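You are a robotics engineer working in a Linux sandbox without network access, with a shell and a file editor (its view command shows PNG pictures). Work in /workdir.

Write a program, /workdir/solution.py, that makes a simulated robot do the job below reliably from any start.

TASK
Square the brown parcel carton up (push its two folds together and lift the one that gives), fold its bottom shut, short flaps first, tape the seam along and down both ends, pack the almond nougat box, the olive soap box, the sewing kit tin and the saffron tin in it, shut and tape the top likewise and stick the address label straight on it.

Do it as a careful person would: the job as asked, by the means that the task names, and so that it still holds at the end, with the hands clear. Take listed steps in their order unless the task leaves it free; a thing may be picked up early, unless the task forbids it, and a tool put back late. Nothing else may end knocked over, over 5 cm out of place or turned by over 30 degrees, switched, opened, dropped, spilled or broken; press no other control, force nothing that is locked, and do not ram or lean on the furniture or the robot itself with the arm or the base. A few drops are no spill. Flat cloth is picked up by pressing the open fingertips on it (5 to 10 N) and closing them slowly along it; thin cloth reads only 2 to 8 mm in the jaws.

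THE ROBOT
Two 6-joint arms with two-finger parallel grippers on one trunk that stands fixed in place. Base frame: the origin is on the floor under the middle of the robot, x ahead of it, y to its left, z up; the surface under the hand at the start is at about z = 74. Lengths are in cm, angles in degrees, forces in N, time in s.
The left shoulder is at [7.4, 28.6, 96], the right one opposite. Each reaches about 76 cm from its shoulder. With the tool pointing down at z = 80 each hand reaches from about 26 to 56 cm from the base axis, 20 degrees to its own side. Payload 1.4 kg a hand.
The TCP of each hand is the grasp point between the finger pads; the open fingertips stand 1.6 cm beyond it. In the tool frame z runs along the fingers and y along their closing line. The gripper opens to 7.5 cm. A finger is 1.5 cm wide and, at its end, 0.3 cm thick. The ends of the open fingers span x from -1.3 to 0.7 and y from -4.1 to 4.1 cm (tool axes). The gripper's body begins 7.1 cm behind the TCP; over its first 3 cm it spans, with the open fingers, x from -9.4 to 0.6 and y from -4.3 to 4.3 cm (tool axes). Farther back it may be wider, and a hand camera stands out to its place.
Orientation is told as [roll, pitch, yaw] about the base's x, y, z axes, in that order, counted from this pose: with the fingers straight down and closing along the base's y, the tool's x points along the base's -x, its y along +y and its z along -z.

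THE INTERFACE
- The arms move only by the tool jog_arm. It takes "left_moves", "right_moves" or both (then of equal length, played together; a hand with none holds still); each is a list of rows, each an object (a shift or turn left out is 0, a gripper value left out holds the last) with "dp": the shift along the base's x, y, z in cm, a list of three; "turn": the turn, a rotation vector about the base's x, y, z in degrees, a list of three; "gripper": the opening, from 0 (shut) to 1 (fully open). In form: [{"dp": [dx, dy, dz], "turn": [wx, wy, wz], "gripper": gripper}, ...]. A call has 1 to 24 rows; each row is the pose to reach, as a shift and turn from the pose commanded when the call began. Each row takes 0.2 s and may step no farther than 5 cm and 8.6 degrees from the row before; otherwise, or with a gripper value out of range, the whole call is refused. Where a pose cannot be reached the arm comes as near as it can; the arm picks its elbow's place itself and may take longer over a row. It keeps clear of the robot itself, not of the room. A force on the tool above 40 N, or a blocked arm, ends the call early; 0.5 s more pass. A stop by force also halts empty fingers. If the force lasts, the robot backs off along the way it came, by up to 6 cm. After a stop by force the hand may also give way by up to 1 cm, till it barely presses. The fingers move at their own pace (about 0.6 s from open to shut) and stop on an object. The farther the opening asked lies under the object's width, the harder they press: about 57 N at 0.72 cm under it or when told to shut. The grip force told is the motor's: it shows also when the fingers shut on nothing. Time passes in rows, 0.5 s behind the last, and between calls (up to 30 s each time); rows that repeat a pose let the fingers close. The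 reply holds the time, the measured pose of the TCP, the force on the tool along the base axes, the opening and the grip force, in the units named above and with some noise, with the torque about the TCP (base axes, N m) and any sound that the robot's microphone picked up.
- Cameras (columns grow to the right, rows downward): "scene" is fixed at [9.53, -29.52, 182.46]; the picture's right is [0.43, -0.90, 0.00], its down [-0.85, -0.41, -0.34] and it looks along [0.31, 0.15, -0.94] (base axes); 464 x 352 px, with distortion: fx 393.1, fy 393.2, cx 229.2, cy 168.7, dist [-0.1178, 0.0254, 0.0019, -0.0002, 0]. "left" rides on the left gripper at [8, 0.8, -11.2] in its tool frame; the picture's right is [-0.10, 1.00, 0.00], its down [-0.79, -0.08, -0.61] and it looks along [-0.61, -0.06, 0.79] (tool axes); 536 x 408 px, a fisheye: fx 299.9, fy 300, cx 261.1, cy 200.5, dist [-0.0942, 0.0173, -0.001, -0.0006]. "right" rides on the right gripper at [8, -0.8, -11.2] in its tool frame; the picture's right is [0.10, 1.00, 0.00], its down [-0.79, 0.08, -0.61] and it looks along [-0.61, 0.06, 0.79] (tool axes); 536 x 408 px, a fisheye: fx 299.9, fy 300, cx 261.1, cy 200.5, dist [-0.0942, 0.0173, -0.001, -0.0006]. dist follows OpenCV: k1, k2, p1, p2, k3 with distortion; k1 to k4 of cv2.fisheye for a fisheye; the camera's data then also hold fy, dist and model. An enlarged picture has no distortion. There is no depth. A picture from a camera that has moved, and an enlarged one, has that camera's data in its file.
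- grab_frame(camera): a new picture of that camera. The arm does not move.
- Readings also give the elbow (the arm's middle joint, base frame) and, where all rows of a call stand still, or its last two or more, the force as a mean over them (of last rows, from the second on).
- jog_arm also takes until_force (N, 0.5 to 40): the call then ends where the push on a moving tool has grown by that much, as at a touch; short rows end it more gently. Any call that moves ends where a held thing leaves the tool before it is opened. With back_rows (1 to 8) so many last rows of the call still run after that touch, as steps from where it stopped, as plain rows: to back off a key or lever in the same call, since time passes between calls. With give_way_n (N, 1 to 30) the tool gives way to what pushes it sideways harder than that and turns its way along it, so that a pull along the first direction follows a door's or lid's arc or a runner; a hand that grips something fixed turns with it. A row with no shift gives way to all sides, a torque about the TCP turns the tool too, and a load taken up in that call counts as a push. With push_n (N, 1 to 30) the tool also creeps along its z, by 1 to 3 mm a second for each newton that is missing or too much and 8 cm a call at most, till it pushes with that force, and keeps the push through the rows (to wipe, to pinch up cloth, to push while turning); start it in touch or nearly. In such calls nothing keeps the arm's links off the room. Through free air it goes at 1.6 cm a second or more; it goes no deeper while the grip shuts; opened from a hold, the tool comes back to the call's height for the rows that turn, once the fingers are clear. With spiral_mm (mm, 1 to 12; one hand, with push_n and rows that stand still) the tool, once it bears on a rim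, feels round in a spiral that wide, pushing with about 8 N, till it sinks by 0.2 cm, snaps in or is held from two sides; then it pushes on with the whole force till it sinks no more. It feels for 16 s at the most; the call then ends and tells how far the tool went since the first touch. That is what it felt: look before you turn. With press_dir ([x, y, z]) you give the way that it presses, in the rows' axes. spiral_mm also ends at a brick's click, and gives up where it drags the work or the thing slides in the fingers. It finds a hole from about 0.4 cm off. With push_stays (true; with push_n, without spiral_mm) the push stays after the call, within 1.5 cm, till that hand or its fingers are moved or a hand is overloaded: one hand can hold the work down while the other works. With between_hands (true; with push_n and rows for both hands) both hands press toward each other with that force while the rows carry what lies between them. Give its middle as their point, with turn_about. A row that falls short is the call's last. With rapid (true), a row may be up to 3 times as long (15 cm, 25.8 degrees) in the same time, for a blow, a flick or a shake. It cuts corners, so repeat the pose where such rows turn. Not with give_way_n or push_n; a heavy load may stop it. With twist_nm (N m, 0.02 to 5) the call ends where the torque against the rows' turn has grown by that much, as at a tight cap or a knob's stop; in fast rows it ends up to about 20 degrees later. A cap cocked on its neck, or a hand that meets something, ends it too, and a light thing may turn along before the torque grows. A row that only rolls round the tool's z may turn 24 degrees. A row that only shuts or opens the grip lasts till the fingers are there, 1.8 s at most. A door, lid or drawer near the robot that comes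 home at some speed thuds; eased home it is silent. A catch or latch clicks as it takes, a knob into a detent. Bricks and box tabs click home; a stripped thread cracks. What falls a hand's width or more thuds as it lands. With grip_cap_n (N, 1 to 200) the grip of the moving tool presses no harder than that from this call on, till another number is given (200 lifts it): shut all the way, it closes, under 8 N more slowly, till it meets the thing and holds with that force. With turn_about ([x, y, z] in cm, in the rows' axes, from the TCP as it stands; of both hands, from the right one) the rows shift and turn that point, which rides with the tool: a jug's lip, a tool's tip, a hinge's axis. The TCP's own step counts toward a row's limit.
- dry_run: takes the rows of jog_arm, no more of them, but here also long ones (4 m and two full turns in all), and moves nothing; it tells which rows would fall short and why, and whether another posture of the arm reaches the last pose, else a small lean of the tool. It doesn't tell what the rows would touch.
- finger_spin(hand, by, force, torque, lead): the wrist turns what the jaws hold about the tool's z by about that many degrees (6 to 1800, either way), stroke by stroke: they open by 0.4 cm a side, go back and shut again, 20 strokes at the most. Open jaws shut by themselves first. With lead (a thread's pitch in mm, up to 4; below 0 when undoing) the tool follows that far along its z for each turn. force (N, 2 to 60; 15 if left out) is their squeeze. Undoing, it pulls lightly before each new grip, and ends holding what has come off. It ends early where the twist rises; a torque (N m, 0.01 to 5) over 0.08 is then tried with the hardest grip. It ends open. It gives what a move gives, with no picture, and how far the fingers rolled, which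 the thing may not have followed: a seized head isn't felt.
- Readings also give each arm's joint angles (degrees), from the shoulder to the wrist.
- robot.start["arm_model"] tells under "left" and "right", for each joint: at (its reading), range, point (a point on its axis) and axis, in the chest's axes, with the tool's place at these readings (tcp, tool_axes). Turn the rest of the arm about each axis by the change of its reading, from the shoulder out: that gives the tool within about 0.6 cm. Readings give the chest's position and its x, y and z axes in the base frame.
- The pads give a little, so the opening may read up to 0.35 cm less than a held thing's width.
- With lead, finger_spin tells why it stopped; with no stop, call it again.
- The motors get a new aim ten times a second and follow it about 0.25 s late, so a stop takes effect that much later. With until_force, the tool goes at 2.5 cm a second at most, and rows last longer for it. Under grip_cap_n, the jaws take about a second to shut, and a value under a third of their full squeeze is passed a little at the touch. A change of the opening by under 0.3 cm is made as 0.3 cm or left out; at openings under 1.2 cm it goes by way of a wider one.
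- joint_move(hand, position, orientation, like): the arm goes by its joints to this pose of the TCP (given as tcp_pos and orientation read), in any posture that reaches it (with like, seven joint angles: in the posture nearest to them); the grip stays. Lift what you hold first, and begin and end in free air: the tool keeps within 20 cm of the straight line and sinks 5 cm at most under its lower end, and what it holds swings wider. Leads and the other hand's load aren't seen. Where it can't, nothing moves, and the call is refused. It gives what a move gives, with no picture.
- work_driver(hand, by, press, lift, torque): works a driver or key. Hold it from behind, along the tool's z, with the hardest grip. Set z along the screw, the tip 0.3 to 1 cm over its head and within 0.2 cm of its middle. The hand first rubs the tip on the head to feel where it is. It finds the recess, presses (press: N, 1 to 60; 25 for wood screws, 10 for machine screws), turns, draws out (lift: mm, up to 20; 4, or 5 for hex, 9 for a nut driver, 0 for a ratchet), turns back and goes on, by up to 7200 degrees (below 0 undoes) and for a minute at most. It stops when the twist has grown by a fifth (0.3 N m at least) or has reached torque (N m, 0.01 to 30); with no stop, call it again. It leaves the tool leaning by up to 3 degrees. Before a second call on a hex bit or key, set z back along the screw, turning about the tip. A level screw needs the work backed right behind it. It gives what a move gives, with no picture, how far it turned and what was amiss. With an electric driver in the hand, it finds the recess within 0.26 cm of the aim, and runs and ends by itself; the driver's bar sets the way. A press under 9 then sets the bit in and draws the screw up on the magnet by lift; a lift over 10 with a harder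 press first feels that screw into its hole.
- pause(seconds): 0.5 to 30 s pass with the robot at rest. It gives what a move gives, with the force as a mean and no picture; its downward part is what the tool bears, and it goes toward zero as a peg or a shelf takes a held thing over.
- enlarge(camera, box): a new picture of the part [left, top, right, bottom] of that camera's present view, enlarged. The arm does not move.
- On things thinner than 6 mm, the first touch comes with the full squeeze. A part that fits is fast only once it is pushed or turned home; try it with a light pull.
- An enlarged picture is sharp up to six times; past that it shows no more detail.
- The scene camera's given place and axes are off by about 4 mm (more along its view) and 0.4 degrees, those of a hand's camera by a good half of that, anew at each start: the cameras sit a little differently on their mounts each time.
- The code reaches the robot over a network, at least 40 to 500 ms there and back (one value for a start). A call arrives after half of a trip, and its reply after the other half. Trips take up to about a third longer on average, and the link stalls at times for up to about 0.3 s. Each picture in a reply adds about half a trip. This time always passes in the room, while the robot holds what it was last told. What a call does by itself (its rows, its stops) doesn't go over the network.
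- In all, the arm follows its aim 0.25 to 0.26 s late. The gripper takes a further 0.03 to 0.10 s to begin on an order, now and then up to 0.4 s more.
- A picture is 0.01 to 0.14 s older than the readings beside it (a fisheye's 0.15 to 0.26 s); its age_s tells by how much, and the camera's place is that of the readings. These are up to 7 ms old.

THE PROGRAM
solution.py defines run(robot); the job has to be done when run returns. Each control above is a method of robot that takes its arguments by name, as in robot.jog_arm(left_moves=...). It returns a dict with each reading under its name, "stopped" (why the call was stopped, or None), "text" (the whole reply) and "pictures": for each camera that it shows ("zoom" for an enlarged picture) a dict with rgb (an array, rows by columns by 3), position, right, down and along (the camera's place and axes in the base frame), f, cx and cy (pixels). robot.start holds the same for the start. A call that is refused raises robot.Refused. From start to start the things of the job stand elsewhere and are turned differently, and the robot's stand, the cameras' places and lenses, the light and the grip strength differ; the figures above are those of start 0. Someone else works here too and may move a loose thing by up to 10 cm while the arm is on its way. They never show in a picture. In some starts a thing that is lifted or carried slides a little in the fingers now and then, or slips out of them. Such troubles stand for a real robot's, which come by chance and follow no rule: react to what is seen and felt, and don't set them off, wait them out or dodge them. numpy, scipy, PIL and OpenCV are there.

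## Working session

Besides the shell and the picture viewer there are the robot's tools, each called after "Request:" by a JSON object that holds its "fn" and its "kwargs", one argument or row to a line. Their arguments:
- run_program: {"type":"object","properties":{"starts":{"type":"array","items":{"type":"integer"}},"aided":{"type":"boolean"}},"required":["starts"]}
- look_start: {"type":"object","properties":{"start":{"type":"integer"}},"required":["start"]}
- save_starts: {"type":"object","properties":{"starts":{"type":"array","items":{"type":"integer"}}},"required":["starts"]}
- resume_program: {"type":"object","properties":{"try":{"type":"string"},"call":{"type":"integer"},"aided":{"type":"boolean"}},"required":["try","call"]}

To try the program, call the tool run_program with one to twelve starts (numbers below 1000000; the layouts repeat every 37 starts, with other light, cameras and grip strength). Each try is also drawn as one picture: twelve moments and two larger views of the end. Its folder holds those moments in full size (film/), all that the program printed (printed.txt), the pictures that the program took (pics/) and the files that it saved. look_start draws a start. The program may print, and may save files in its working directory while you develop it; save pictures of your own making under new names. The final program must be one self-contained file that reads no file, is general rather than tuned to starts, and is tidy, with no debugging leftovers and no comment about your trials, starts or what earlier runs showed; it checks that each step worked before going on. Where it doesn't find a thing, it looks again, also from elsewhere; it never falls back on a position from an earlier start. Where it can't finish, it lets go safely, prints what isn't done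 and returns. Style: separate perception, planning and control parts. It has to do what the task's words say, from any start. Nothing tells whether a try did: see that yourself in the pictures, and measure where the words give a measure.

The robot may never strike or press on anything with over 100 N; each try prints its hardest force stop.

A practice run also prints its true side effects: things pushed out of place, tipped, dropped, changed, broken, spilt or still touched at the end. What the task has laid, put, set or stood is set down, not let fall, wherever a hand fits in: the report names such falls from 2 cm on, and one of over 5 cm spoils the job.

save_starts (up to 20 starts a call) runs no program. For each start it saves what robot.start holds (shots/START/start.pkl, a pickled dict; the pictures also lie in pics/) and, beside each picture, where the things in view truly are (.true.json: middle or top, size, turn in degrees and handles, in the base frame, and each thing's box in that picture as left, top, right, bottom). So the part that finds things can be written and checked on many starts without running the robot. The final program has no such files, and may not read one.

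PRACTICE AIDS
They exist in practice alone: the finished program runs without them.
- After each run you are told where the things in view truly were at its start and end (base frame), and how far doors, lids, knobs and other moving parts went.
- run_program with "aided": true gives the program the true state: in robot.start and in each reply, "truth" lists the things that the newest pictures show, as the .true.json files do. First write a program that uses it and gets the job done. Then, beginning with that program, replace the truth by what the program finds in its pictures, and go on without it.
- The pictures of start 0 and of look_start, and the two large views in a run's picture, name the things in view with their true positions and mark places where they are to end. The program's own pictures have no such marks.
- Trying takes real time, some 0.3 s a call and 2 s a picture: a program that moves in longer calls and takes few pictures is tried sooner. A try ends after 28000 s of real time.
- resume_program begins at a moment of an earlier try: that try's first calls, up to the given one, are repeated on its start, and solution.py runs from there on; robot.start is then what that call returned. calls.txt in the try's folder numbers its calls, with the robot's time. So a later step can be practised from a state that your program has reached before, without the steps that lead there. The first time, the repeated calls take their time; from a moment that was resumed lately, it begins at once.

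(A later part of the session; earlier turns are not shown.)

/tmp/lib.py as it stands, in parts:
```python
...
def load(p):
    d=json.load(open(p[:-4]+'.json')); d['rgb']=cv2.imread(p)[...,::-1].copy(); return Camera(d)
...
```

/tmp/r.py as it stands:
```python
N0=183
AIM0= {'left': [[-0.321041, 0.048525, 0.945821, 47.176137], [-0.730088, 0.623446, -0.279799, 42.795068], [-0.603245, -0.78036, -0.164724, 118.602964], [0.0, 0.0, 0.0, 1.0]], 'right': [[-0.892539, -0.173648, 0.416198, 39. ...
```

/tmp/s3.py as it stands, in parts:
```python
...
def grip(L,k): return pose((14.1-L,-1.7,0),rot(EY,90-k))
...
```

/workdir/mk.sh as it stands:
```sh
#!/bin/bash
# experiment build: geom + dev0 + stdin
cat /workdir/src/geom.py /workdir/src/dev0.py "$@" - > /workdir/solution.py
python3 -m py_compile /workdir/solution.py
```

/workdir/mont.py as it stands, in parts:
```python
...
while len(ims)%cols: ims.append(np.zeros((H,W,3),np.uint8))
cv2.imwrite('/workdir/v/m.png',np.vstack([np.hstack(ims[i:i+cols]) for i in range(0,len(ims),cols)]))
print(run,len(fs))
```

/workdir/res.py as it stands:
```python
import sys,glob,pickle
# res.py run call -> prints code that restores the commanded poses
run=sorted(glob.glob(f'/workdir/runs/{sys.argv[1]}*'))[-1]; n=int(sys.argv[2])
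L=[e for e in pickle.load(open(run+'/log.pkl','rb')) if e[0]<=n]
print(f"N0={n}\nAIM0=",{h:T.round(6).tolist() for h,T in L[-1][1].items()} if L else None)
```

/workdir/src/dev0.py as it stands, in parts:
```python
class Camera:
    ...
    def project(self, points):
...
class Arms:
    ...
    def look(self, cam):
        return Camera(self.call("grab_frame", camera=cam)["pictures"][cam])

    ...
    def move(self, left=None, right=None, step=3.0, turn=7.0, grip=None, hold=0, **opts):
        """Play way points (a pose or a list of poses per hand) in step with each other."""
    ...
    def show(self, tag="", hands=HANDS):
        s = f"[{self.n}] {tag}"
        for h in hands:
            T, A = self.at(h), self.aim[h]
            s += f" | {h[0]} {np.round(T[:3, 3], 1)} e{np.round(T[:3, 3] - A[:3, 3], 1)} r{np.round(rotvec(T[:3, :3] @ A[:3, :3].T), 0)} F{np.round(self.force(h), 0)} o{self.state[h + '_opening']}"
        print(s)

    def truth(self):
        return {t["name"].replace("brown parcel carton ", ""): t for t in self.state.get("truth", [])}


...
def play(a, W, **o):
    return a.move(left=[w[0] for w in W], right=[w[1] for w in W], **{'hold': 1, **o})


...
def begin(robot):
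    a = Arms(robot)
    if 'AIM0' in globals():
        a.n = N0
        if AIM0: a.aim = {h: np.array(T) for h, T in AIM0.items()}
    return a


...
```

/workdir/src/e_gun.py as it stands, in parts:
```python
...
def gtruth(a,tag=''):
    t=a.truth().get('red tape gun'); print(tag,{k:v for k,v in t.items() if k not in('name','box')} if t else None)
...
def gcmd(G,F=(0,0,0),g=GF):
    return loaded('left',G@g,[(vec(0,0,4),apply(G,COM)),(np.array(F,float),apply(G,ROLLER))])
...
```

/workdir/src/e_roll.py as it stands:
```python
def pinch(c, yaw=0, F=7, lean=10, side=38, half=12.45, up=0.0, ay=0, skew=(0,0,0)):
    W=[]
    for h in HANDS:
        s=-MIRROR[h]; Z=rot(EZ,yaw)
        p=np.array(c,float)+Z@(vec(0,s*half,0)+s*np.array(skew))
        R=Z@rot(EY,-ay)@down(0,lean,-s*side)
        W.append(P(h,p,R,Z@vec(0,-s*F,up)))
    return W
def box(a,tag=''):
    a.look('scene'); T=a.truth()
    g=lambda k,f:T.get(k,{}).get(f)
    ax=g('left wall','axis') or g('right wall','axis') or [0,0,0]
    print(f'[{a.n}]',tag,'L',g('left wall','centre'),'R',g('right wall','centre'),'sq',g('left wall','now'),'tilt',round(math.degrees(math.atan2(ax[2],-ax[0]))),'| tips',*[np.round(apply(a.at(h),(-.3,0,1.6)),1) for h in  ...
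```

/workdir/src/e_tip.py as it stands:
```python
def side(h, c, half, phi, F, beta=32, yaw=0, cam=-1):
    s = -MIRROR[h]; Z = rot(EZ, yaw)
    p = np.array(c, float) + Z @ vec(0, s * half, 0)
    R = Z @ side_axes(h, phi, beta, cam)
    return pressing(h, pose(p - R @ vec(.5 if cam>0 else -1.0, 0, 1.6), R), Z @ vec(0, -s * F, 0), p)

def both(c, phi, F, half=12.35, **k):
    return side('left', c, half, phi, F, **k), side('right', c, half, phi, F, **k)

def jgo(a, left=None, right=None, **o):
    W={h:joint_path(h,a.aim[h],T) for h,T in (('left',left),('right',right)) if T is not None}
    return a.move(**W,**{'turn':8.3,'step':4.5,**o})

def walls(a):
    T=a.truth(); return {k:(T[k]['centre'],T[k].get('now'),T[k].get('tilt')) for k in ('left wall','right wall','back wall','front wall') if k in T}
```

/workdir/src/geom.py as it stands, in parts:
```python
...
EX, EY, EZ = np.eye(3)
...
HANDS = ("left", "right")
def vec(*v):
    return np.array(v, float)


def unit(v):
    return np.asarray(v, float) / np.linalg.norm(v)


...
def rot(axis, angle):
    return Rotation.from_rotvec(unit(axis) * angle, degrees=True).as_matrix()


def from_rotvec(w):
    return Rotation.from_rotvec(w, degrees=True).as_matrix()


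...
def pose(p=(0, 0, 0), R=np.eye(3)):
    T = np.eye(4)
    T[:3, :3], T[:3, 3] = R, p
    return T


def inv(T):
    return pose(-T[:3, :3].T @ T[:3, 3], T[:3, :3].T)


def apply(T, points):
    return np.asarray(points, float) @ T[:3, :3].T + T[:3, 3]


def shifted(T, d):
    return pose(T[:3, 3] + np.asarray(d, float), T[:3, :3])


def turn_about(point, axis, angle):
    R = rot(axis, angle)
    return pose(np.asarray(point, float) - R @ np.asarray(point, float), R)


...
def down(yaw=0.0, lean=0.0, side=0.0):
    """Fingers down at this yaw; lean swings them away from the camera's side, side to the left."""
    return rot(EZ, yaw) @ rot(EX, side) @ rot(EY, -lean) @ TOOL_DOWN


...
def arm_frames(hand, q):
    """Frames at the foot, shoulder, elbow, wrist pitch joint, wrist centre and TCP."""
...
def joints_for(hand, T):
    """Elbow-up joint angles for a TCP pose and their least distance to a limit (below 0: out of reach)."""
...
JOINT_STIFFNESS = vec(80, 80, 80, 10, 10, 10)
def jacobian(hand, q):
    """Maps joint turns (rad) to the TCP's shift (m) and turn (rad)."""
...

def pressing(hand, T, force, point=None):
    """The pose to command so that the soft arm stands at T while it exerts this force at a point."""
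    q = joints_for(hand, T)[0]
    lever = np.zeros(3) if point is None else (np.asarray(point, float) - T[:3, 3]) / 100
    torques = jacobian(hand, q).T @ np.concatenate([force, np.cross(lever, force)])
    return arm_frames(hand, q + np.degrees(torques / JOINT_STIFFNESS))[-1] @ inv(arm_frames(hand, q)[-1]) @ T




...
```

Request:
{"fn": "resume_program", "kwargs": {
  "try": "067_start7",
  "call": 183,
  "aided": true
}}

```text
start 7: the program ran to its end; ended at 410 s after 15 calls; force stops 0; side effects: parcel gun on the floor; picture: runs/077_start7/film.png
truly, at the start (base frame, cm): brown parcel carton middle [46.0, 4.5, 74.2], turned -90.0 degrees; almond nougat box middle [60.4, -43.7, 75.3], turned -1.0 degrees; brown parcel carton inside top [41.5, 4.5, 82.8], turned -90.0 degrees; olive soap box middle [39.0, -31.2, 75.7], turned -88.0 degrees; sewing kit tin middle [51.2, -30.5, 75.2], turned -71.0 degrees; saffron tin middle [36.4, -46.7, 75.2], turned -98.0 degrees; address label middle [50.5, 42.5, 81.5], turned -90.0 degrees; drawer front panel middle [38.3, -70.0, 77.6], turned -90.0 degrees; softener insert middle [42.5, -53.6, 75.9], turned -87.0 degrees; label feeder middle [53.1, 42.5, 77.7], turned -90.0 degrees; liquid detergent gate middle [55.0, -54.0, 76.8], turned -85.0 degrees; red tape gun middle [49.4, 26.5, 76.9], turned 0.0 degrees; soap drawer body middle [54.6, -70.0, 76.4], turned -90.0 degrees; bleach insert middle [41.5, -85.9, 75.9], turned -94.0 degrees; brown parcel carton left bottom flap middle [37.0, 8.0, 74.9], turned to 0.0 degrees (shut 90.0, open 0.0); brown parcel carton left wall middle [46.0, 8.0, 74.9], turned to 2.0 degrees (shut 90.0, open 0.0)
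truly, at the end (base frame, cm): brown parcel carton middle [33.6, 5.6, 87.6], turned -125.0 degrees; almond nougat box middle [60.4, -43.7, 75.3], turned -1.0 degrees; brown parcel carton inside top [40.7, 0.6, 92.1], turned -125.0 degrees; olive soap box middle [39.0, -31.2, 75.7], turned -88.0 degrees; sewing kit tin middle [51.2, -30.5, 75.2], turned -71.0 degrees; saffron tin middle [36.4, -46.7, 75.2], turned -98.0 degrees; address label middle [50.5, 42.5, 81.5], turned -90.0 degrees; brown parcel carton left wall middle [47.5, 10.2, 87.6], turned to 87.7 degrees (shut 90.0, open 0.0); brown parcel carton right wall middle [33.4, -9.6, 87.6], turned to 87.7 degrees (shut 90.0, open 0.0); brown parcel carton left bottom flap middle [44.9, 6.8, 91.7], turned to 98.7 degrees (shut 90.0, open 0.0); brown parcel carton right bottom flap middle [36.0, -6.3, 91.6], turned to 99.6 degrees (shut 90.0, open 0.0); brown parcel carton left top flap middle [47.5, 10.2, 78.7], turned to -0.0 degrees (shut 90.0, open 0.0); brown parcel carton front bottom flap middle [37.1, 3.1, 92.7], turned to 90.4 degrees (shut 90.0, open 0.0); brown parcel carton front top flap middle [33.6, 5.6, 78.3], turned to 0.3 degrees (shut 90.0, open 0.0); brown parcel carton back bottom flap middle [43.8, -2.5, 92.7], turned to 90.2 degrees (shut 90.0, open 0.0); brown parcel carton back wall middle [47.4, -5.0, 87.6], turned to 92.3 degrees (shut 90.0, open 0.0)
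truly, parts that move: brown parcel carton left bottom flap turns from 90 (shut) to 0 (open) degrees: 0 at the start, 0 to 98.7 on the way, 98.7 at the end; brown parcel carton left wall turns from 90 (shut) to 0 (open) degrees: 2 at the start, 2 to 87.7 on the way, 87.7 at the end; brown parcel carton right wall turns from 90 (shut) to 0 (open) degrees: 87.7 at the start, 87.7 to 87.7 on the way, 87.7 at the end; brown parcel carton right bottom flap turns from 90 (shut) to 0 (open) degrees: 99.6 at the start, 99.6 to 99.6 on the way, 99.6 at the end; brown parcel carton back bottom flap turns from 90 (shut) to 0 (open) degrees: 90.2 at the start, 90.2 to 90.2 on the way, 90.2 at the end; brown parcel carton back wall turns from 90 (shut) to 0 (open) degrees: 92.3 at the start, 92.3 to 92.3 on the way, 92.3 at the end; brown parcel carton right top flap turns from 90 (shut) to 0 (open) degrees: -0.1 at the start, -0.1 to -0.1 on the way, -0.1 at the end; brown parcel carton front bottom flap turns from 90 (shut) to 0 (open) degrees: 90.4 at the start, 90.4 to 90.4 on the way, 90.4 at the end
[  8.  -8. 131. -37.  96.   6.]
[186] above | l [ 51.9  24.9 106.9] e[-0.2  0.1 -4.7] r[ 1.  9. -0.] F[-0. -0. -3.] o2.19
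 {'centre': [55.7, 26.6, 94.6], 'size': [30.7, 12.5, 5.8], 'yaw': -5.0, 'tilt': 76, 'foot_top_z': [79.0, 110.3], 'handles': [[53.4, 25.1, 103.7]]}
[188] touch | l [ 52.7  24.8 100.1] e[-0.3 -0.1 -0.9] r[-1.  2. -0.] F[ 0. -0.  1.] o2.19
 {'centre': [58.4, 26.5, 88.7], 'size': [30.7, 12.5, 5.8], 'yaw': -3.0, 'tilt': 67, 'foot_top_z': [73.5, 104.0], 'handles': [[54.6, 24.9, 97.3]]}
[190] 45 | l [46.3 24.7 94.8] e[-0.2 -0.2 -0.7] r[-1.  1.  0.] F[-2.  0. -4.] o2.19
 {'centre': [38.5, 27.2, 86.4], 'size': [30.7, 12.5, 5.8], 'yaw': 175.0, 'tilt': 137, 'foot_top_z': [73.8, 99.0], 'handles': [[45.2, 24.9, 92.7]]}
[192] 25 | l [41.8 24.6 87.7] e[ 1.5 -0.2 -0.2] r[-0. -3. -0.] F[ 0. -0. -3.] o2.19
 {'centre': [32.0, 27.3, 82.7], 'size': [30.7, 12.5, 5.8], 'yaw': 175.0, 'tilt': 157, 'foot_top_z': [73.9, 91.6], 'handles': [[40.4, 24.9, 86.4]]}
[194] 0 | l [36.8 25.2 77.5] e[0.2 0.3 1.3] r[ 1. -0. -0.] F[ 2. -0.  7.] o2.19
 {'centre': [26.1, 28.1, 76.5], 'size': [30.7, 12.5, 5.8], 'yaw': 175.0, 'tilt': 175, 'foot_top_z': [72.3, 80.7], 'handles': [[35.2, 25.6, 77.3]]}
  HEARD 196 thud, thud
[198] off | l [36.8 25.1 91. ] e[ 0.1  0.2 -0.3] r[ 1.  1. -0.] F[-0. -1. -0.] o5.99
 None
```

```bash
cd /workdir; ./mk.sh src/e_tip.py src/e_gun.py src/e_roll.py /tmp/r.py <<'EOF'
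def run(robot):
    a=begin(robot); g=g57
    G0=pose((49.4,26.5,76.9))
    Gt=lambda t,up=0,back=0: shifted(turn_about(apply(G0,(15.3,0,-2.9)),EY,t)@G0,(-back,0,up))
    def r(t): a.look('scene'); a.show(t,['left']); gtruth(a)
    T=gcmd(Gt(75,5,8),g=g)
    jgo(a,shifted(T,(0,0,5)),turn=5,step=3); a.move(left=T,hold=2)
    a.move(left=gcmd(Gt(62,0,2),F=(0,0,-4),g=g),step=1.5,turn=4,hold=2); r('touch')
    def cmd(t,lean,F=1.5):
        p=apply(Gt(t,0,2),g[:3,3])
        return pressing('left',pose(p,down(0,lean)),vec(0,0,-F))
    a.move(left=[cmd(t,l) for t,l in((55,92),(48,80))],step=1.5,turn=4,hold=1,grip={'left':0},grip_cap_n=18); r('48')
    a.move(left=[cmd(t,l) for t,l in((42,55),(35,30))],step=1.5,turn=4,hold=1); r('35')
    a.move(left=[cmd(t,l,0) for t,l in((28,10),(20,0))],step=1.5,turn=4,hold=1); r('20')
    a.move(left=[cmd(t,0,0) for t in(10,5,0)],step=1.5,hold=2); r('0'); a.look('left')
    if a.truth().get('red tape gun',{}).get('tilt',0)>30: return
    a.grip('left',6,hold=2); a.move(left=shifted(a.aim['left'],(0,0,15)),hold=1); r('off')
EOF
```

```text
(no output)
```

Request:
{"fn": "resume_program", "kwargs": {
  "try": "067_start7",
  "call": 183,
  "aided": true
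}}

```text
start 7: the program ran to its end; ended at 410 s after 16 calls; force stops 0; side effects: none; picture: runs/078_start7/film.png
truly, at the start (base frame, cm): brown parcel carton middle [46.0, 4.5, 74.2], turned -90.0 degrees; almond nougat box middle [60.4, -43.7, 75.3], turned -1.0 degrees; brown parcel carton inside top [41.5, 4.5, 82.8], turned -90.0 degrees; olive soap box middle [39.0, -31.2, 75.7], turned -88.0 degrees; sewing kit tin middle [51.2, -30.5, 75.2], turned -71.0 degrees; saffron tin middle [36.4, -46.7, 75.2], turned -98.0 degrees; address label middle [50.5, 42.5, 81.5], turned -90.0 degrees; drawer front panel middle [38.3, -70.0, 77.6], turned -90.0 degrees; softener insert middle [42.5, -53.6, 75.9], turned -87.0 degrees; label feeder middle [53.1, 42.5, 77.7], turned -90.0 degrees; liquid detergent gate middle [55.0, -54.0, 76.8], turned -85.0 degrees; red tape gun middle [49.4, 26.5, 76.9], turned 0.0 degrees; soap drawer body middle [54.6, -70.0, 76.4], turned -90.0 degrees; bleach insert middle [41.5, -85.9, 75.9], turned -94.0 degrees; brown parcel carton left bottom flap middle [37.0, 8.0, 74.9], turned to 0.0 degrees (shut 90.0, open 0.0); brown parcel carton left wall middle [46.0, 8.0, 74.9], turned to 2.0 degrees (shut 90.0, open 0.0)
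truly, at the end (base frame, cm): brown parcel carton middle [33.6, 5.6, 87.6], turned -125.0 degrees; almond nougat box middle [60.4, -43.7, 75.3], turned -1.0 degrees; brown parcel carton inside top [40.7, 0.6, 92.1], turned -125.0 degrees; olive soap box middle [39.0, -31.2, 75.7], turned -88.0 degrees; sewing kit tin middle [51.2, -30.5, 75.2], turned -71.0 degrees; saffron tin middle [36.4, -46.7, 75.2], turned -98.0 degrees; address label middle [50.5, 42.5, 81.5], turned -90.0 degrees; brown parcel carton right wall middle [33.4, -9.6, 87.6], turned to 87.7 degrees (shut 90.0, open 0.0); brown parcel carton left wall middle [47.5, 10.2, 87.6], turned to 87.7 degrees (shut 90.0, open 0.0); brown parcel carton right bottom flap middle [36.0, -6.3, 91.6], turned to 99.6 degrees (shut 90.0, open 0.0); red tape gun middle [46.9, 25.9, 76.9], turned -4.0 degrees; brown parcel carton left bottom flap middle [44.9, 6.8, 91.7], turned to 98.7 degrees (shut 90.0, open 0.0); brown parcel carton front bottom flap middle [37.1, 3.1, 92.7], turned to 90.4 degrees (shut 90.0, open 0.0); brown parcel carton left top flap middle [47.5, 10.2, 78.7], turned to -0.0 degrees (shut 90.0, open 0.0); brown parcel carton front top flap middle [33.6, 5.6, 78.3], turned to 0.3 degrees (shut 90.0, open 0.0); brown parcel carton back bottom flap middle [43.8, -2.5, 92.7], turned to 90.2 degrees (shut 90.0, open 0.0)
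truly, parts that move: brown parcel carton left bottom flap turns from 90 (shut) to 0 (open) degrees: 0 at the start, 0 to 98.7 on the way, 98.7 at the end; brown parcel carton left wall turns from 90 (shut) to 0 (open) degrees: 2 at the start, 2 to 87.7 on the way, 87.7 at the end; brown parcel carton right wall turns from 90 (shut) to 0 (open) degrees: 87.7 at the start, 87.7 to 87.7 on the way, 87.7 at the end; brown parcel carton right bottom flap turns from 90 (shut) to 0 (open) degrees: 99.6 at the start, 99.6 to 99.6 on the way, 99.6 at the end; brown parcel carton back bottom flap turns from 90 (shut) to 0 (open) degrees: 90.2 at the start, 90.2 to 90.2 on the way, 90.2 at the end; brown parcel carton back wall turns from 90 (shut) to 0 (open) degrees: 92.3 at the start, 92.3 to 92.3 on the way, 92.3 at the end; brown parcel carton right top flap turns from 90 (shut) to 0 (open) degrees: -0.1 at the start, -0.1 to -0.1 on the way, -0.1 at the end; brown parcel carton front bottom flap turns from 90 (shut) to 0 (open) degrees: 90.4 at the start, 90.4 to 90.4 on the way, 90.4 at the end
[187] touch | l [51.4 24.8 99.5] e[-0.  -0.1  0.6] r[-2. -1. -0.] F[0. 0. 2.] o2.19
 {'centre': [57.7, 26.4, 88.5], 'size': [30.7, 12.5, 5.8], 'yaw': -3.0, 'tilt': 64, 'foot_top_z': [73.4, 103.5], 'handles': [[53.5, 24.9, 96.9]]}
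[189] 48 | l [45.8 24.4 97. ] e[ 0.7 -0.5  2. ] r[-3. -4. -1.] F[-1.  0.  1.] o2.2
 {'centre': [54.3, 26.2, 87.3], 'size': [30.7, 12.5, 5.8], 'yaw': 1.0, 'tilt': 50, 'foot_top_z': [73.4, 101.3], 'handles': [[48.1, 24.4, 94.4]]}
[191] 35 | l [40.9 25.1 91.4] e[0.3 0.2 0. ] r[ 0. -1.  1.] F[-1.  0. -1.] o2.19
 {'centre': [51.1, 26.6, 84.4], 'size': [30.7, 12.5, 5.8], 'yaw': -3.0, 'tilt': 32, 'foot_top_z': [73.6, 95.1], 'handles': [[43.0, 25.3, 89.2]]}
[193] 20 | l [37.7 24.8 85.8] e[0.6 0.  0.1] r[ 0. -2.  1.] F[-0.  0. -1.] o2.19
 {'centre': [49.1, 26.0, 81.1], 'size': [30.7, 12.5, 5.8], 'yaw': -4.0, 'tilt': 18, 'foot_top_z': [73.7, 88.6], 'handles': [[40.1, 24.9, 84.0]]}
[195] 0 | l [35.2 24.8 77.4] e[0.5 0.  1.1] r[ 0. -1.  0.] F[-0.  0.  6.] o2.19
 {'centre': [47.2, 25.9, 77.3], 'size': [30.7, 12.5, 5.8], 'yaw': -4.0, 'tilt': 5, 'foot_top_z': [72.9, 81.6], 'handles': [[37.8, 24.9, 76.4]]}
[199] off | l [34.7 25.  91.2] e[ 0.   0.2 -0.1] r[0. 0. 0.] F[ 3.  0. -1.] o5.99
 {'centre': [46.9, 25.9, 76.9], 'size': [30.7, 12.5, 5.8], 'yaw': -4.0, 'tilt': 0, 'foot_top_z': [74.0, 79.8], 'handles': [[37.4, 24.9, 76.9]]}
```

```bash
cd /workdir; python3 res.py 078 199 > /tmp/r.py; ./mk.sh src/e_tip.py src/e_roll.py /tmp/r.py <<'EOF'
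def run(robot):
    a=begin(robot)
    c=vec(40.4,0.3,87.6); k=dict(side=50)
    a.move(**{h:shifted(a.aim[h],(0,0,max(0,97-a.aim[h][2,3]))) for h in HANDS},step=4,grip={'left':0,'right':0},grip_cap_n=200)
    W=pinch(c+8*EZ,-35.5,F=0,half=17,**k); jgo(a,*W)
    play(a,[pinch(c,-35.5,F=0,half=15,**k)],step=3)
    play(a,[pinch(c,-35.5,F=0,**k),pinch(c,-35.5,F=5,**k)],step=1); box(a,'pinched')
    d=vec(38,-4,87.6)
    play(a,[pinch(c+(d-c)*s,-35.5*(1-s),F=5,**k) for s in (.2,.4,.6,.8,1)],step=1.5); box(a,'yawed')
    play(a,[pinch(d,F=0,half=14.5,**k)]); box(a,'free')
    c=d+vec(-6.5,0,1)
    play(a,[pinch(c,F=0,half=14.5,**k),pinch(c,F=0,**k),pinch(c,F=7,**k)],step=1); box(a,'pinched')
    for dz,dx in ((3,0),(6,0),(9,0)):
        play(a,[pinch(c+vec(dx,0,dz),F=7,up=.7,**k)],step=1); box(a,f'lift {dz}')
EOF
```

```text
(no output)
```

Request:
{"fn": "resume_program", "kwargs": {
  "try": "078_start7",
  "call": 199,
  "aided": true
}}

```text
start 7: the program ran to its end; ended at 429 s after 17 calls; force stops 0; side effects: none; picture: runs/079_start7/film.png
truly, at the start (base frame, cm): brown parcel carton middle [46.0, 4.5, 74.2], turned -90.0 degrees; almond nougat box middle [60.4, -43.7, 75.3], turned -1.0 degrees; brown parcel carton inside top [41.5, 4.5, 82.8], turned -90.0 degrees; olive soap box middle [39.0, -31.2, 75.7], turned -88.0 degrees; sewing kit tin middle [51.2, -30.5, 75.2], turned -71.0 degrees; saffron tin middle [36.4, -46.7, 75.2], turned -98.0 degrees; address label middle [50.5, 42.5, 81.5], turned -90.0 degrees; drawer front panel middle [38.3, -70.0, 77.6], turned -90.0 degrees; softener insert middle [42.5, -53.6, 75.9], turned -87.0 degrees; label feeder middle [53.1, 42.5, 77.7], turned -90.0 degrees; liquid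 detergent gate middle [55.0, -54.0, 76.8], turned -85.0 degrees; red tape gun middle [49.4, 26.5, 76.9], turned 0.0 degrees; soap drawer body middle [54.6, -70.0, 76.4], turned -90.0 degrees; bleach insert middle [41.5, -85.9, 75.9], turned -94.0 degrees; brown parcel carton left bottom flap middle [37.0, 8.0, 74.9], turned to 0.0 degrees (shut 90.0, open 0.0); brown parcel carton left wall middle [46.0, 8.0, 74.9], turned to 2.0 degrees (shut 90.0, open 0.0)
truly, at the end (base frame, cm): brown parcel carton middle [33.3, 5.0, 87.6], turned -124.0 degrees; almond nougat box middle [60.4, -43.7, 75.3], turned -1.0 degrees; brown parcel carton inside top [40.5, 0.1, 92.1], turned -124.0 degrees; olive soap box middle [39.0, -31.2, 75.7], turned -88.0 degrees; sewing kit tin middle [51.2, -30.5, 75.2], turned -71.0 degrees; saffron tin middle [36.4, -46.7, 75.2], turned -98.0 degrees; address label middle [50.5, 42.5, 81.5], turned -90.0 degrees; brown parcel carton right wall middle [33.4, -10.2, 87.6], turned to 87.7 degrees (shut 90.0, open 0.0); brown parcel carton right bottom flap middle [35.9, -6.8, 91.6], turned to 99.5 degrees (shut 90.0, open 0.0); brown parcel carton front bottom flap middle [36.9, 2.6, 92.7], turned to 90.4 degrees (shut 90.0, open 0.0); brown parcel carton back bottom flap middle [43.7, -2.9, 92.7], turned to 90.2 degrees (shut 90.0, open 0.0); brown parcel carton back wall middle [47.2, -5.4, 87.6], turned to 92.3 degrees (shut 90.0, open 0.0); brown parcel carton right top flap middle [33.4, -10.2, 78.7], turned to -0.1 degrees (shut 90.0, open 0.0); brown parcel carton front top flap middle [33.3, 5.0, 78.3], turned to 0.3 degrees (shut 90.0, open 0.0); brown parcel carton left bottom flap middle [44.6, 6.4, 91.7], turned to 98.7 degrees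 (shut 90.0, open 0.0); brown parcel carton back top flap middle [47.2, -5.3, 78.3], turned to 0.7 degrees (shut 90.0, open 0.0)
truly, parts that move: brown parcel carton left bottom flap turns from 90 (shut) to 0 (open) degrees: 0 at the start, 0 to 98.7 on the way, 98.7 at the end; brown parcel carton left wall turns from 90 (shut) to 0 (open) degrees: 2 at the start, 2 to 87.7 on the way, 87.7 at the end; brown parcel carton right wall turns from 90 (shut) to 0 (open) degrees: 87.7 at the start, 87.7 to 87.7 on the way, 87.7 at the end; brown parcel carton right bottom flap turns from 90 (shut) to 0 (open) degrees: 99.6 at the start, 99.5 to 99.6 on the way, 99.5 at the end; brown parcel carton back bottom flap turns from 90 (shut) to 0 (open) degrees: 90.2 at the start, 90.2 to 90.2 on the way, 90.2 at the end; brown parcel carton back wall turns from 90 (shut) to 0 (open) degrees: 92.3 at the start, 92.3 to 92.3 on the way, 92.3 at the end; brown parcel carton right top flap turns from 90 (shut) to 0 (open) degrees: -0.1 at the start, -0.1 to -0.1 on the way, -0.1 at the end; brown parcel carton front bottom flap turns from 90 (shut) to 0 (open) degrees: 90.4 at the start, 90.4 to 90.4 on the way, 90.4 at the end
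  !! out of reach left -33.1 [  5.  71.  14. 115.  42. -35.]
  SHORT 201 left  row 5 (row 5: joint 4 at its end (1 is at the shoulder); short by 1.4 cm and 5.0 degrees)
  !! SHORT call 201 13 1.6
  !! out of reach left -25.9 [  6.  73.  14. 112.  42. -34.]
  !! out of reach left -18.0 [ 11.  78.  14. 106.  38. -28.]
[204] pinched L [47.3, 9.9, 87.6] R [33.4, -10.1, 87.6] sq 87.7 tilt 90 | tips [35.6 15.8 88.8] [ 39.2 -16.3  90.5] F [-2.  2. -1.] [-0.  0. -1.]
  !! out of reach left -1.7 [ 11.  65.  39.  90.  37. -23.]
[206] yawed L None R [33.4, -10.2, 87.6] sq None tilt 90 | tips [26.4 13.9 89. ] [ 42.6 -22.3  89.6] F [ 1.  0. -0.] [-3.  2. -1.]
[208] free L None R [33.4, -10.2, 87.6] sq None tilt 90 | tips [26.8 17.  88.1] [ 43.1 -25.7  89. ] F [ 0.  0. -1.] [-4.  2. -2.]
[210] pinched L None R [33.4, -10.2, 87.6] sq None tilt 90 | tips [19.7 14.  90.1] [ 35.9 -22.4  90.7] F [ 0.  0. -1.] [ 0.  0. -2.]
[212] lift 3 L None R [33.4, -10.2, 87.6] sq None tilt 90 | tips [20.  13.7 93.4] [ 36.1 -22.2  94. ] F [ 0. -0. -1.] [-4. -0. -2.]
[214] lift 6 L None R [33.4, -10.2, 87.6] sq None tilt 90 | tips [20.  13.7 96.2] [ 36.  -22.1  96.9] F [-2.  0. -2.] [-0.  0. -2.]
[216] lift 9 L None R [33.4, -10.2, 87.6] sq None tilt 90 | tips [19.8 13.7 99.2] [ 36.  -22.1 100.1] F [-0.  1. -2.] [-0.  0. -1.]
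```

```bash
cd /workdir; python3 - <<'EOF'
s=open('src/geom.py').read()
s=s.replace('''    return Rotation.from_rotvec(unit(axis) * angle, degrees=True).as_matrix()
''','''    x, y, z = unit(axis)
    c, s = math.cos(math.radians(angle)), math.sin(math.radians(angle))
    v = 1 - c
    return np.array([[c + x * x * v, x * y * v - z * s, x * z * v + y * s],
                     [y * x * v + z * s, c + y * y * v, y * z * v - x * s],
                     [z * x * v - y * s, z * y * v + x * s, c + z * z * v]])
''')
s=s.replace('''    return np.asarray(v, float) / np.linalg.norm(v)
''','''    v = np.asarray(v, float)
    return v / math.sqrt(v @ v)
''')
i=s.index('def pressing(')
s=s[:i]+'''def exerting(hand, T, loads):
    """The pose to command so that the soft arm stands at T while it exerts these (force, point) loads."""
    if not loads:
        return T
    q = joints_for(hand, T)[0]
    wrench = sum(np.concatenate([force, np.cross((point - T[:3, 3]) / 100, force)]) for force, point in loads)
    bent = q + np.degrees(jacobian(hand, q).T @ wrench / JOINT_STIFFNESS)
    return arm_frames(hand, bent)[-1] @ inv(arm_frames(hand, q)[-1]) @ T


def pressing(hand, T, force, point=None):
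    return exerting(hand, T, [(np.asarray(force, float), T[:3, 3] if point is None else np.asarray(point, float))])


def joint_path(hand, A, B, count=12):
    """Poses from A to B along which every joint turns steadily."""
    qa, qb = joints_for(hand, A)[0], joints_for(hand, B)[0]
    return [arm_frames(hand, qa + (qb - qa) * k / count)[-1] for k in range(1, count)] + [B]
'''
open('src/geom.py','w').write(s)
EOF
python3 - <<'EOF'
import pickle,json,glob
d=pickle.load(open('/workdir/shots/7/start.pkl','rb'))
print(d.keys()); print({k:(v if k not in('rgb',) else None) for k,v in d['pictures']['scene'].items()})
for s in (0,7,20,31):
    T={}
    for f in glob.glob(f'/workdir/shots/{s}/pics/*.true.json'):
        for t in json.load(open(f))['things']: T[t['name']]=t
    print(s,[(k,v.get('centre',v.get('top')),v.get('size'),v.get('yaw')) for k,v in T.items() if 'carton' not in k])
EOF
grep -n "leaflet" -i runs/*/printed.txt | head -5; ls runs/079_start7; head -c 1500 runs/079_start7/calls.txt
```

```text
dict_keys(['stopped', 'text', 'time_s', 'left_tcp_pos', 'left_orientation', 'left_ft_force', 'left_wrist_torque', 'left_opening', 'left_gripper_force', 'left_joint angles', 'left_elbow', 'right_tcp_pos', 'right_orientation', 'right_ft_force', 'right_wrist_torque', 'right_opening', 'right_gripper_force', 'right_joint angles', 'right_elbow', 'chest position', 'chest axes', 'pictures', 'arm_model'])
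{'position': array([ 21.91, -24.66, 187.78]), 'right': array([ 0.5557, -0.8314,  0.    ]), 'down': array([-0.8013, -0.5356, -0.2666]), 'along': array([ 0.2217,  0.1482, -0.9638]), 'f': 392.8, 'cx': 229.2, 'cy': 168.7, 'fy': 392.8, 'dist': array([-0.1178,  0.0254,  0.0019, -0.0002,  0.    ]), 'model': 'radial', 'age_s': 0.062, 'rgb': None}
0 [('almond nougat box', [30.5, -40.1, 75.3], [5.0, 12.5, 2.6], 96.0), ('olive soap box', [43.8, -31.6, 75.7], [5.4, 8.5, 3.4], -84.0), ('sewing kit tin', [55.1, -31.7, 75.2], [5.6, 9.2, 2.4], -89.0), ('saffron tin', [59.0, -43.3, 75.2], [4.6, 6.6, 2.4], 84.0), ('address label', [46.9, 41.8, 81.5], [7.6, 11.4, 0.0], -83.0), ('softener insert', [37.5, -53.6, 75.9], [4.3, 9.0, 3.8], -87.0), ('drawer front panel', [33.3, -70.0, 77.6], [19.0, 2.4, 7.2], -90.0)]
7 [('almond nougat box', [60.4, -43.7, 75.3], [5.0, 12.5, 2.6], -1.0), ('olive soap box', [39.0, -31.2, 75.7], [5.4, 8.5, 3.4], -88.0), ('sewing kit tin', [51.2, -30.5, 75.2], [5.6, 9.2, 2.4], -71.0), ('saffron tin', [36.4, -46.7, 75.2], [4.6, 6.6, 2.4], -98.0), ('address label', [50.5, 42.5, 81.5], [7.6, 11.4, 0.0], -90.0), ('drawer front panel', [38.3, -70.0, 77.6], [19.0, 2.4, 7.2], -90.0), ('softener insert', [42.5, -53.6, 75.9], [4.3, 9.0, 3.8], -87.0), ('label feeder', [53.1, 42.5, 77.7], [12.0, 11.8, 7.5], -90.0), ('liquid detergent gate', [55.0, -54.0, 76.8], [6.9, 1.6, 5.6], -85.0), ('red tape gun', [49.4, 26.5, 76.9], [30.7, 12.5, 5.8], 0.0), ('soap drawer body', [54.6, -70.0, 76.4], [17.0, 20.7, 4.8], -90.0), ('bleach insert', [41.5, -85.9, 75.9], [4.3, 6.6, 3.8], -94.0)]
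20 [('almond nougat box', [34.0, -38.1, 75.3], [5.0, 12.5, 2.6], 50.0), ('olive soap box', [33.3, -24.1, 75.7], [5.4, 8.5, 3.4], -172.0), ('sewing kit tin', [48.2, -27.7, 75.2], [5.6, 9.2, 2.4], -80.0), ('saffron tin', [54.5, -39.3, 75.2], [4.6, 6.6, 2.4], -69.0), ('address label', [53.7, 47.0, 81.5], [7.6, 11.4, 0.0], -74.0), ('softener insert', [37.5, -48.6, 75.9], [4.3, 9.0, 3.8], -87.0), ('drawer front panel', [33.3, -65.0, 77.6], [19.0, 2.4, 7.2], -90.0)]
31 [('almond nougat box', [37.5, -51.5, 75.3], [5.0, 12.5, 2.6], 94.0), ('olive soap box', [42.0, -40.9, 75.7], [5.4, 8.5, 3.4], -154.0), ('sewing kit tin', [53.0, -41.0, 75.2], [5.6, 9.2, 2.4], -92.0), ('saffron tin', [63.6, -48.2, 75.2], [4.6, 6.6, 2.4], -65.0), ('address label', [41.2, 34.2, 81.5], [7.6, 11.4, 0.0], -112.0), ('red tape gun', [52.3, 16.0, 76.9], [30.7, 12.5, 5.8], 6.0), ('softener insert', [42.5, -63.6, 75.9], [4.3, 9.0, 3.8], -87.0), ('label feeder', [43.6, 33.2, 77.7], [12.0, 11.8, 7.5], -112.0), ('drawer front panel', [38.3, -80.0, 77.6], [19.0, 2.4, 7.2], -90.0)]
calls.txt
film
film.png
log.pkl
pics
printed.txt
solution.py
1 4.0 s jog_arm
2 5.8 s jog_arm
3 10.1 s jog_arm
4 11.3 s jog_arm
5 12.5 s jog_arm
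6 13.6 s jog_arm
7 14.8 s jog_arm
8 16.0 s jog_arm
9 16.0 s grab_frame
10 20.2 s jog_arm
11 20.3 s grab_frame
12 23.3 s jog_arm
13 23.4 s grab_frame
14 27.0 s jog_arm
15 27.1 s grab_frame
16 31.5 s jog_arm
17 31.5 s grab_frame
18 33.1 s jog_arm
19 33.2 s grab_frame
20 43.8 s pause
21 43.9 s grab_frame
22 47.7 s jog_arm
23 50.2 s jog_arm
24 52.2 s jog_arm
25 52.3 s grab_frame
26 53.1 s jog_arm
27 56.1 s jog_arm
28 57.9 s jog_arm
29 58.0 s grab_frame
30 58.1 s grab_frame
31 58.2 s grab_frame
32 59.8 s jog_arm
33 64.5 s jog_arm
34 68.9 s jog_arm
35 69.0 s grab_frame
36 70.4 s jog_arm
37 73.9 s jog_arm
38 73.9 s grab_frame
39 75.5 s jog_arm
40 75.6 s grab_frame
41 77.0 s jog_arm
42 78.4 s jog_arm
43 79.5 s jog_arm
44 79.6 s grab_frame
45 83.0 s jog_arm
46 83.0 s grab_frame
47 85.0 s jog_arm
48 85.1 s grab_frame
49 90.1 s jog_arm
50 90.2 s grab_frame
51 93.2 s jog_arm
52 93.2 s grab_frame
53 98.7 s jog_arm
54 100.2 s jog_arm
55 100.3 s grab_frame
56 103.7 s jog_arm
57 103.8 s grab_frame
58 124.4 s pause
59 124.6 s grab_frame
60 127.6 s jog_arm
61 127.7 s grab_frame
62 129.5 s jog_arm
63 129.5 s grab_frame
64 132.3 s jog_arm
65 132.4 s grab_frame
66 134.2 s jog_arm
67 134.3 s grab_frame
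68 137.1 s jog_arm
69 137.1 s grab_frame
70 167.8 s pause
71 169.5 s jog_arm
72 169.6 s grab_frame
73 172.9 s jog_arm
74 175.7 s jog_arm
75 175.8 s grab_frame
76 177.8 s jog_arm
77 177.8 s grab_frame
78 180.9 s jog_ar
```

```bash
cd /workdir; cat /tmp/lib.py; cat > /tmp/o.py <<'EOF'
exec(open('/tmp/lib.py').read())
import sys
ims=[]
for s in map(int,sys.argv[1:]):
    c=load(f'/workdir/shots/{s}/pics/000_scene.png')
    X,Y=np.meshgrid(np.arange(100,5,-.3),np.arange(70,-75,-.3),indexing='ij')
    uv=c.project(np.stack([X,Y,X*0+74],-1)).astype(np.float32)
    im=cv2.remap(c.rgb[...,::-1].copy(),uv[...,0],uv[...,1],cv2.INTER_CUBIC)
    for x in range(20,100,10): cv2.putText(im,str(x),(0,int((100-x)/.3)+4),0,.35,(0,255,255)); im[int((100-x)/.3),::6]=(0,255,255)
    for y in range(-60,70,20): cv2.putText(im,str(y),(int((70-y)/.3)-8,10),0,.35,(0,255,255)); im[::6,int((70-y)/.3)]=(0,255,255)
    cv2.putText(im,str(s),(440,300),0,.7,(0,0,255),2); ims.append(im)
while len(ims)%3: ims.append(ims[0]*0)
cv2.imwrite('/workdir/v/m.png',np.vstack([np.hstack(ims[i:i+3]) for i in range(0,len(ims),3)]))
EOF
python3 /tmp/o.py 7 0 1 2 3 9 17 20 31
```

```text
exec(open('/workdir/src/geom.py').read()); exec(open('/workdir/src/dev0.py').read())
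import json,glob,pickle
def load(p):
    d=json.load(open(p[:-4]+'.json')); d['rgb']=cv2.imread(p)[...,::-1].copy(); return Camera(d)
def ortho(c,z,x0,x1,y0,y1,s=20):
    # picture with x up, y left
    X,Y=np.meshgrid(np.arange(x1,x0,-1/s),np.arange(y1,y0,-1/s),indexing='ij')
    uv=c.project(np.stack([X,Y,X*0+z],-1)).astype(np.float32)
    im=cv2.remap(c.rgb,uv[...,0],uv[...,1],cv2.INTER_CUBIC)[...,::-1].copy()
    for x in range(int(x0)+1,int(x1)+1):
        r=int((x1-x)*s); 
        if x%2==0: cv2.line(im,(0,r),(im.shape[1],r),(0,255,255) if x%10==0 else (120,120,120),1); cv2.putText(im,str(x),(0,r),0,.4,(0,255,255))
    for y in range(int(y0)+1,int(y1)+1):
        r=int((y1-y)*s)
        if y%2==0: cv2.line(im,(r,0),(r,im.shape[0]),(0,255,255) if y%10==0 else (120,120,120),1); cv2.putText(im,str(y),(r,10),0,.4,(0,255,255))
    return im
```

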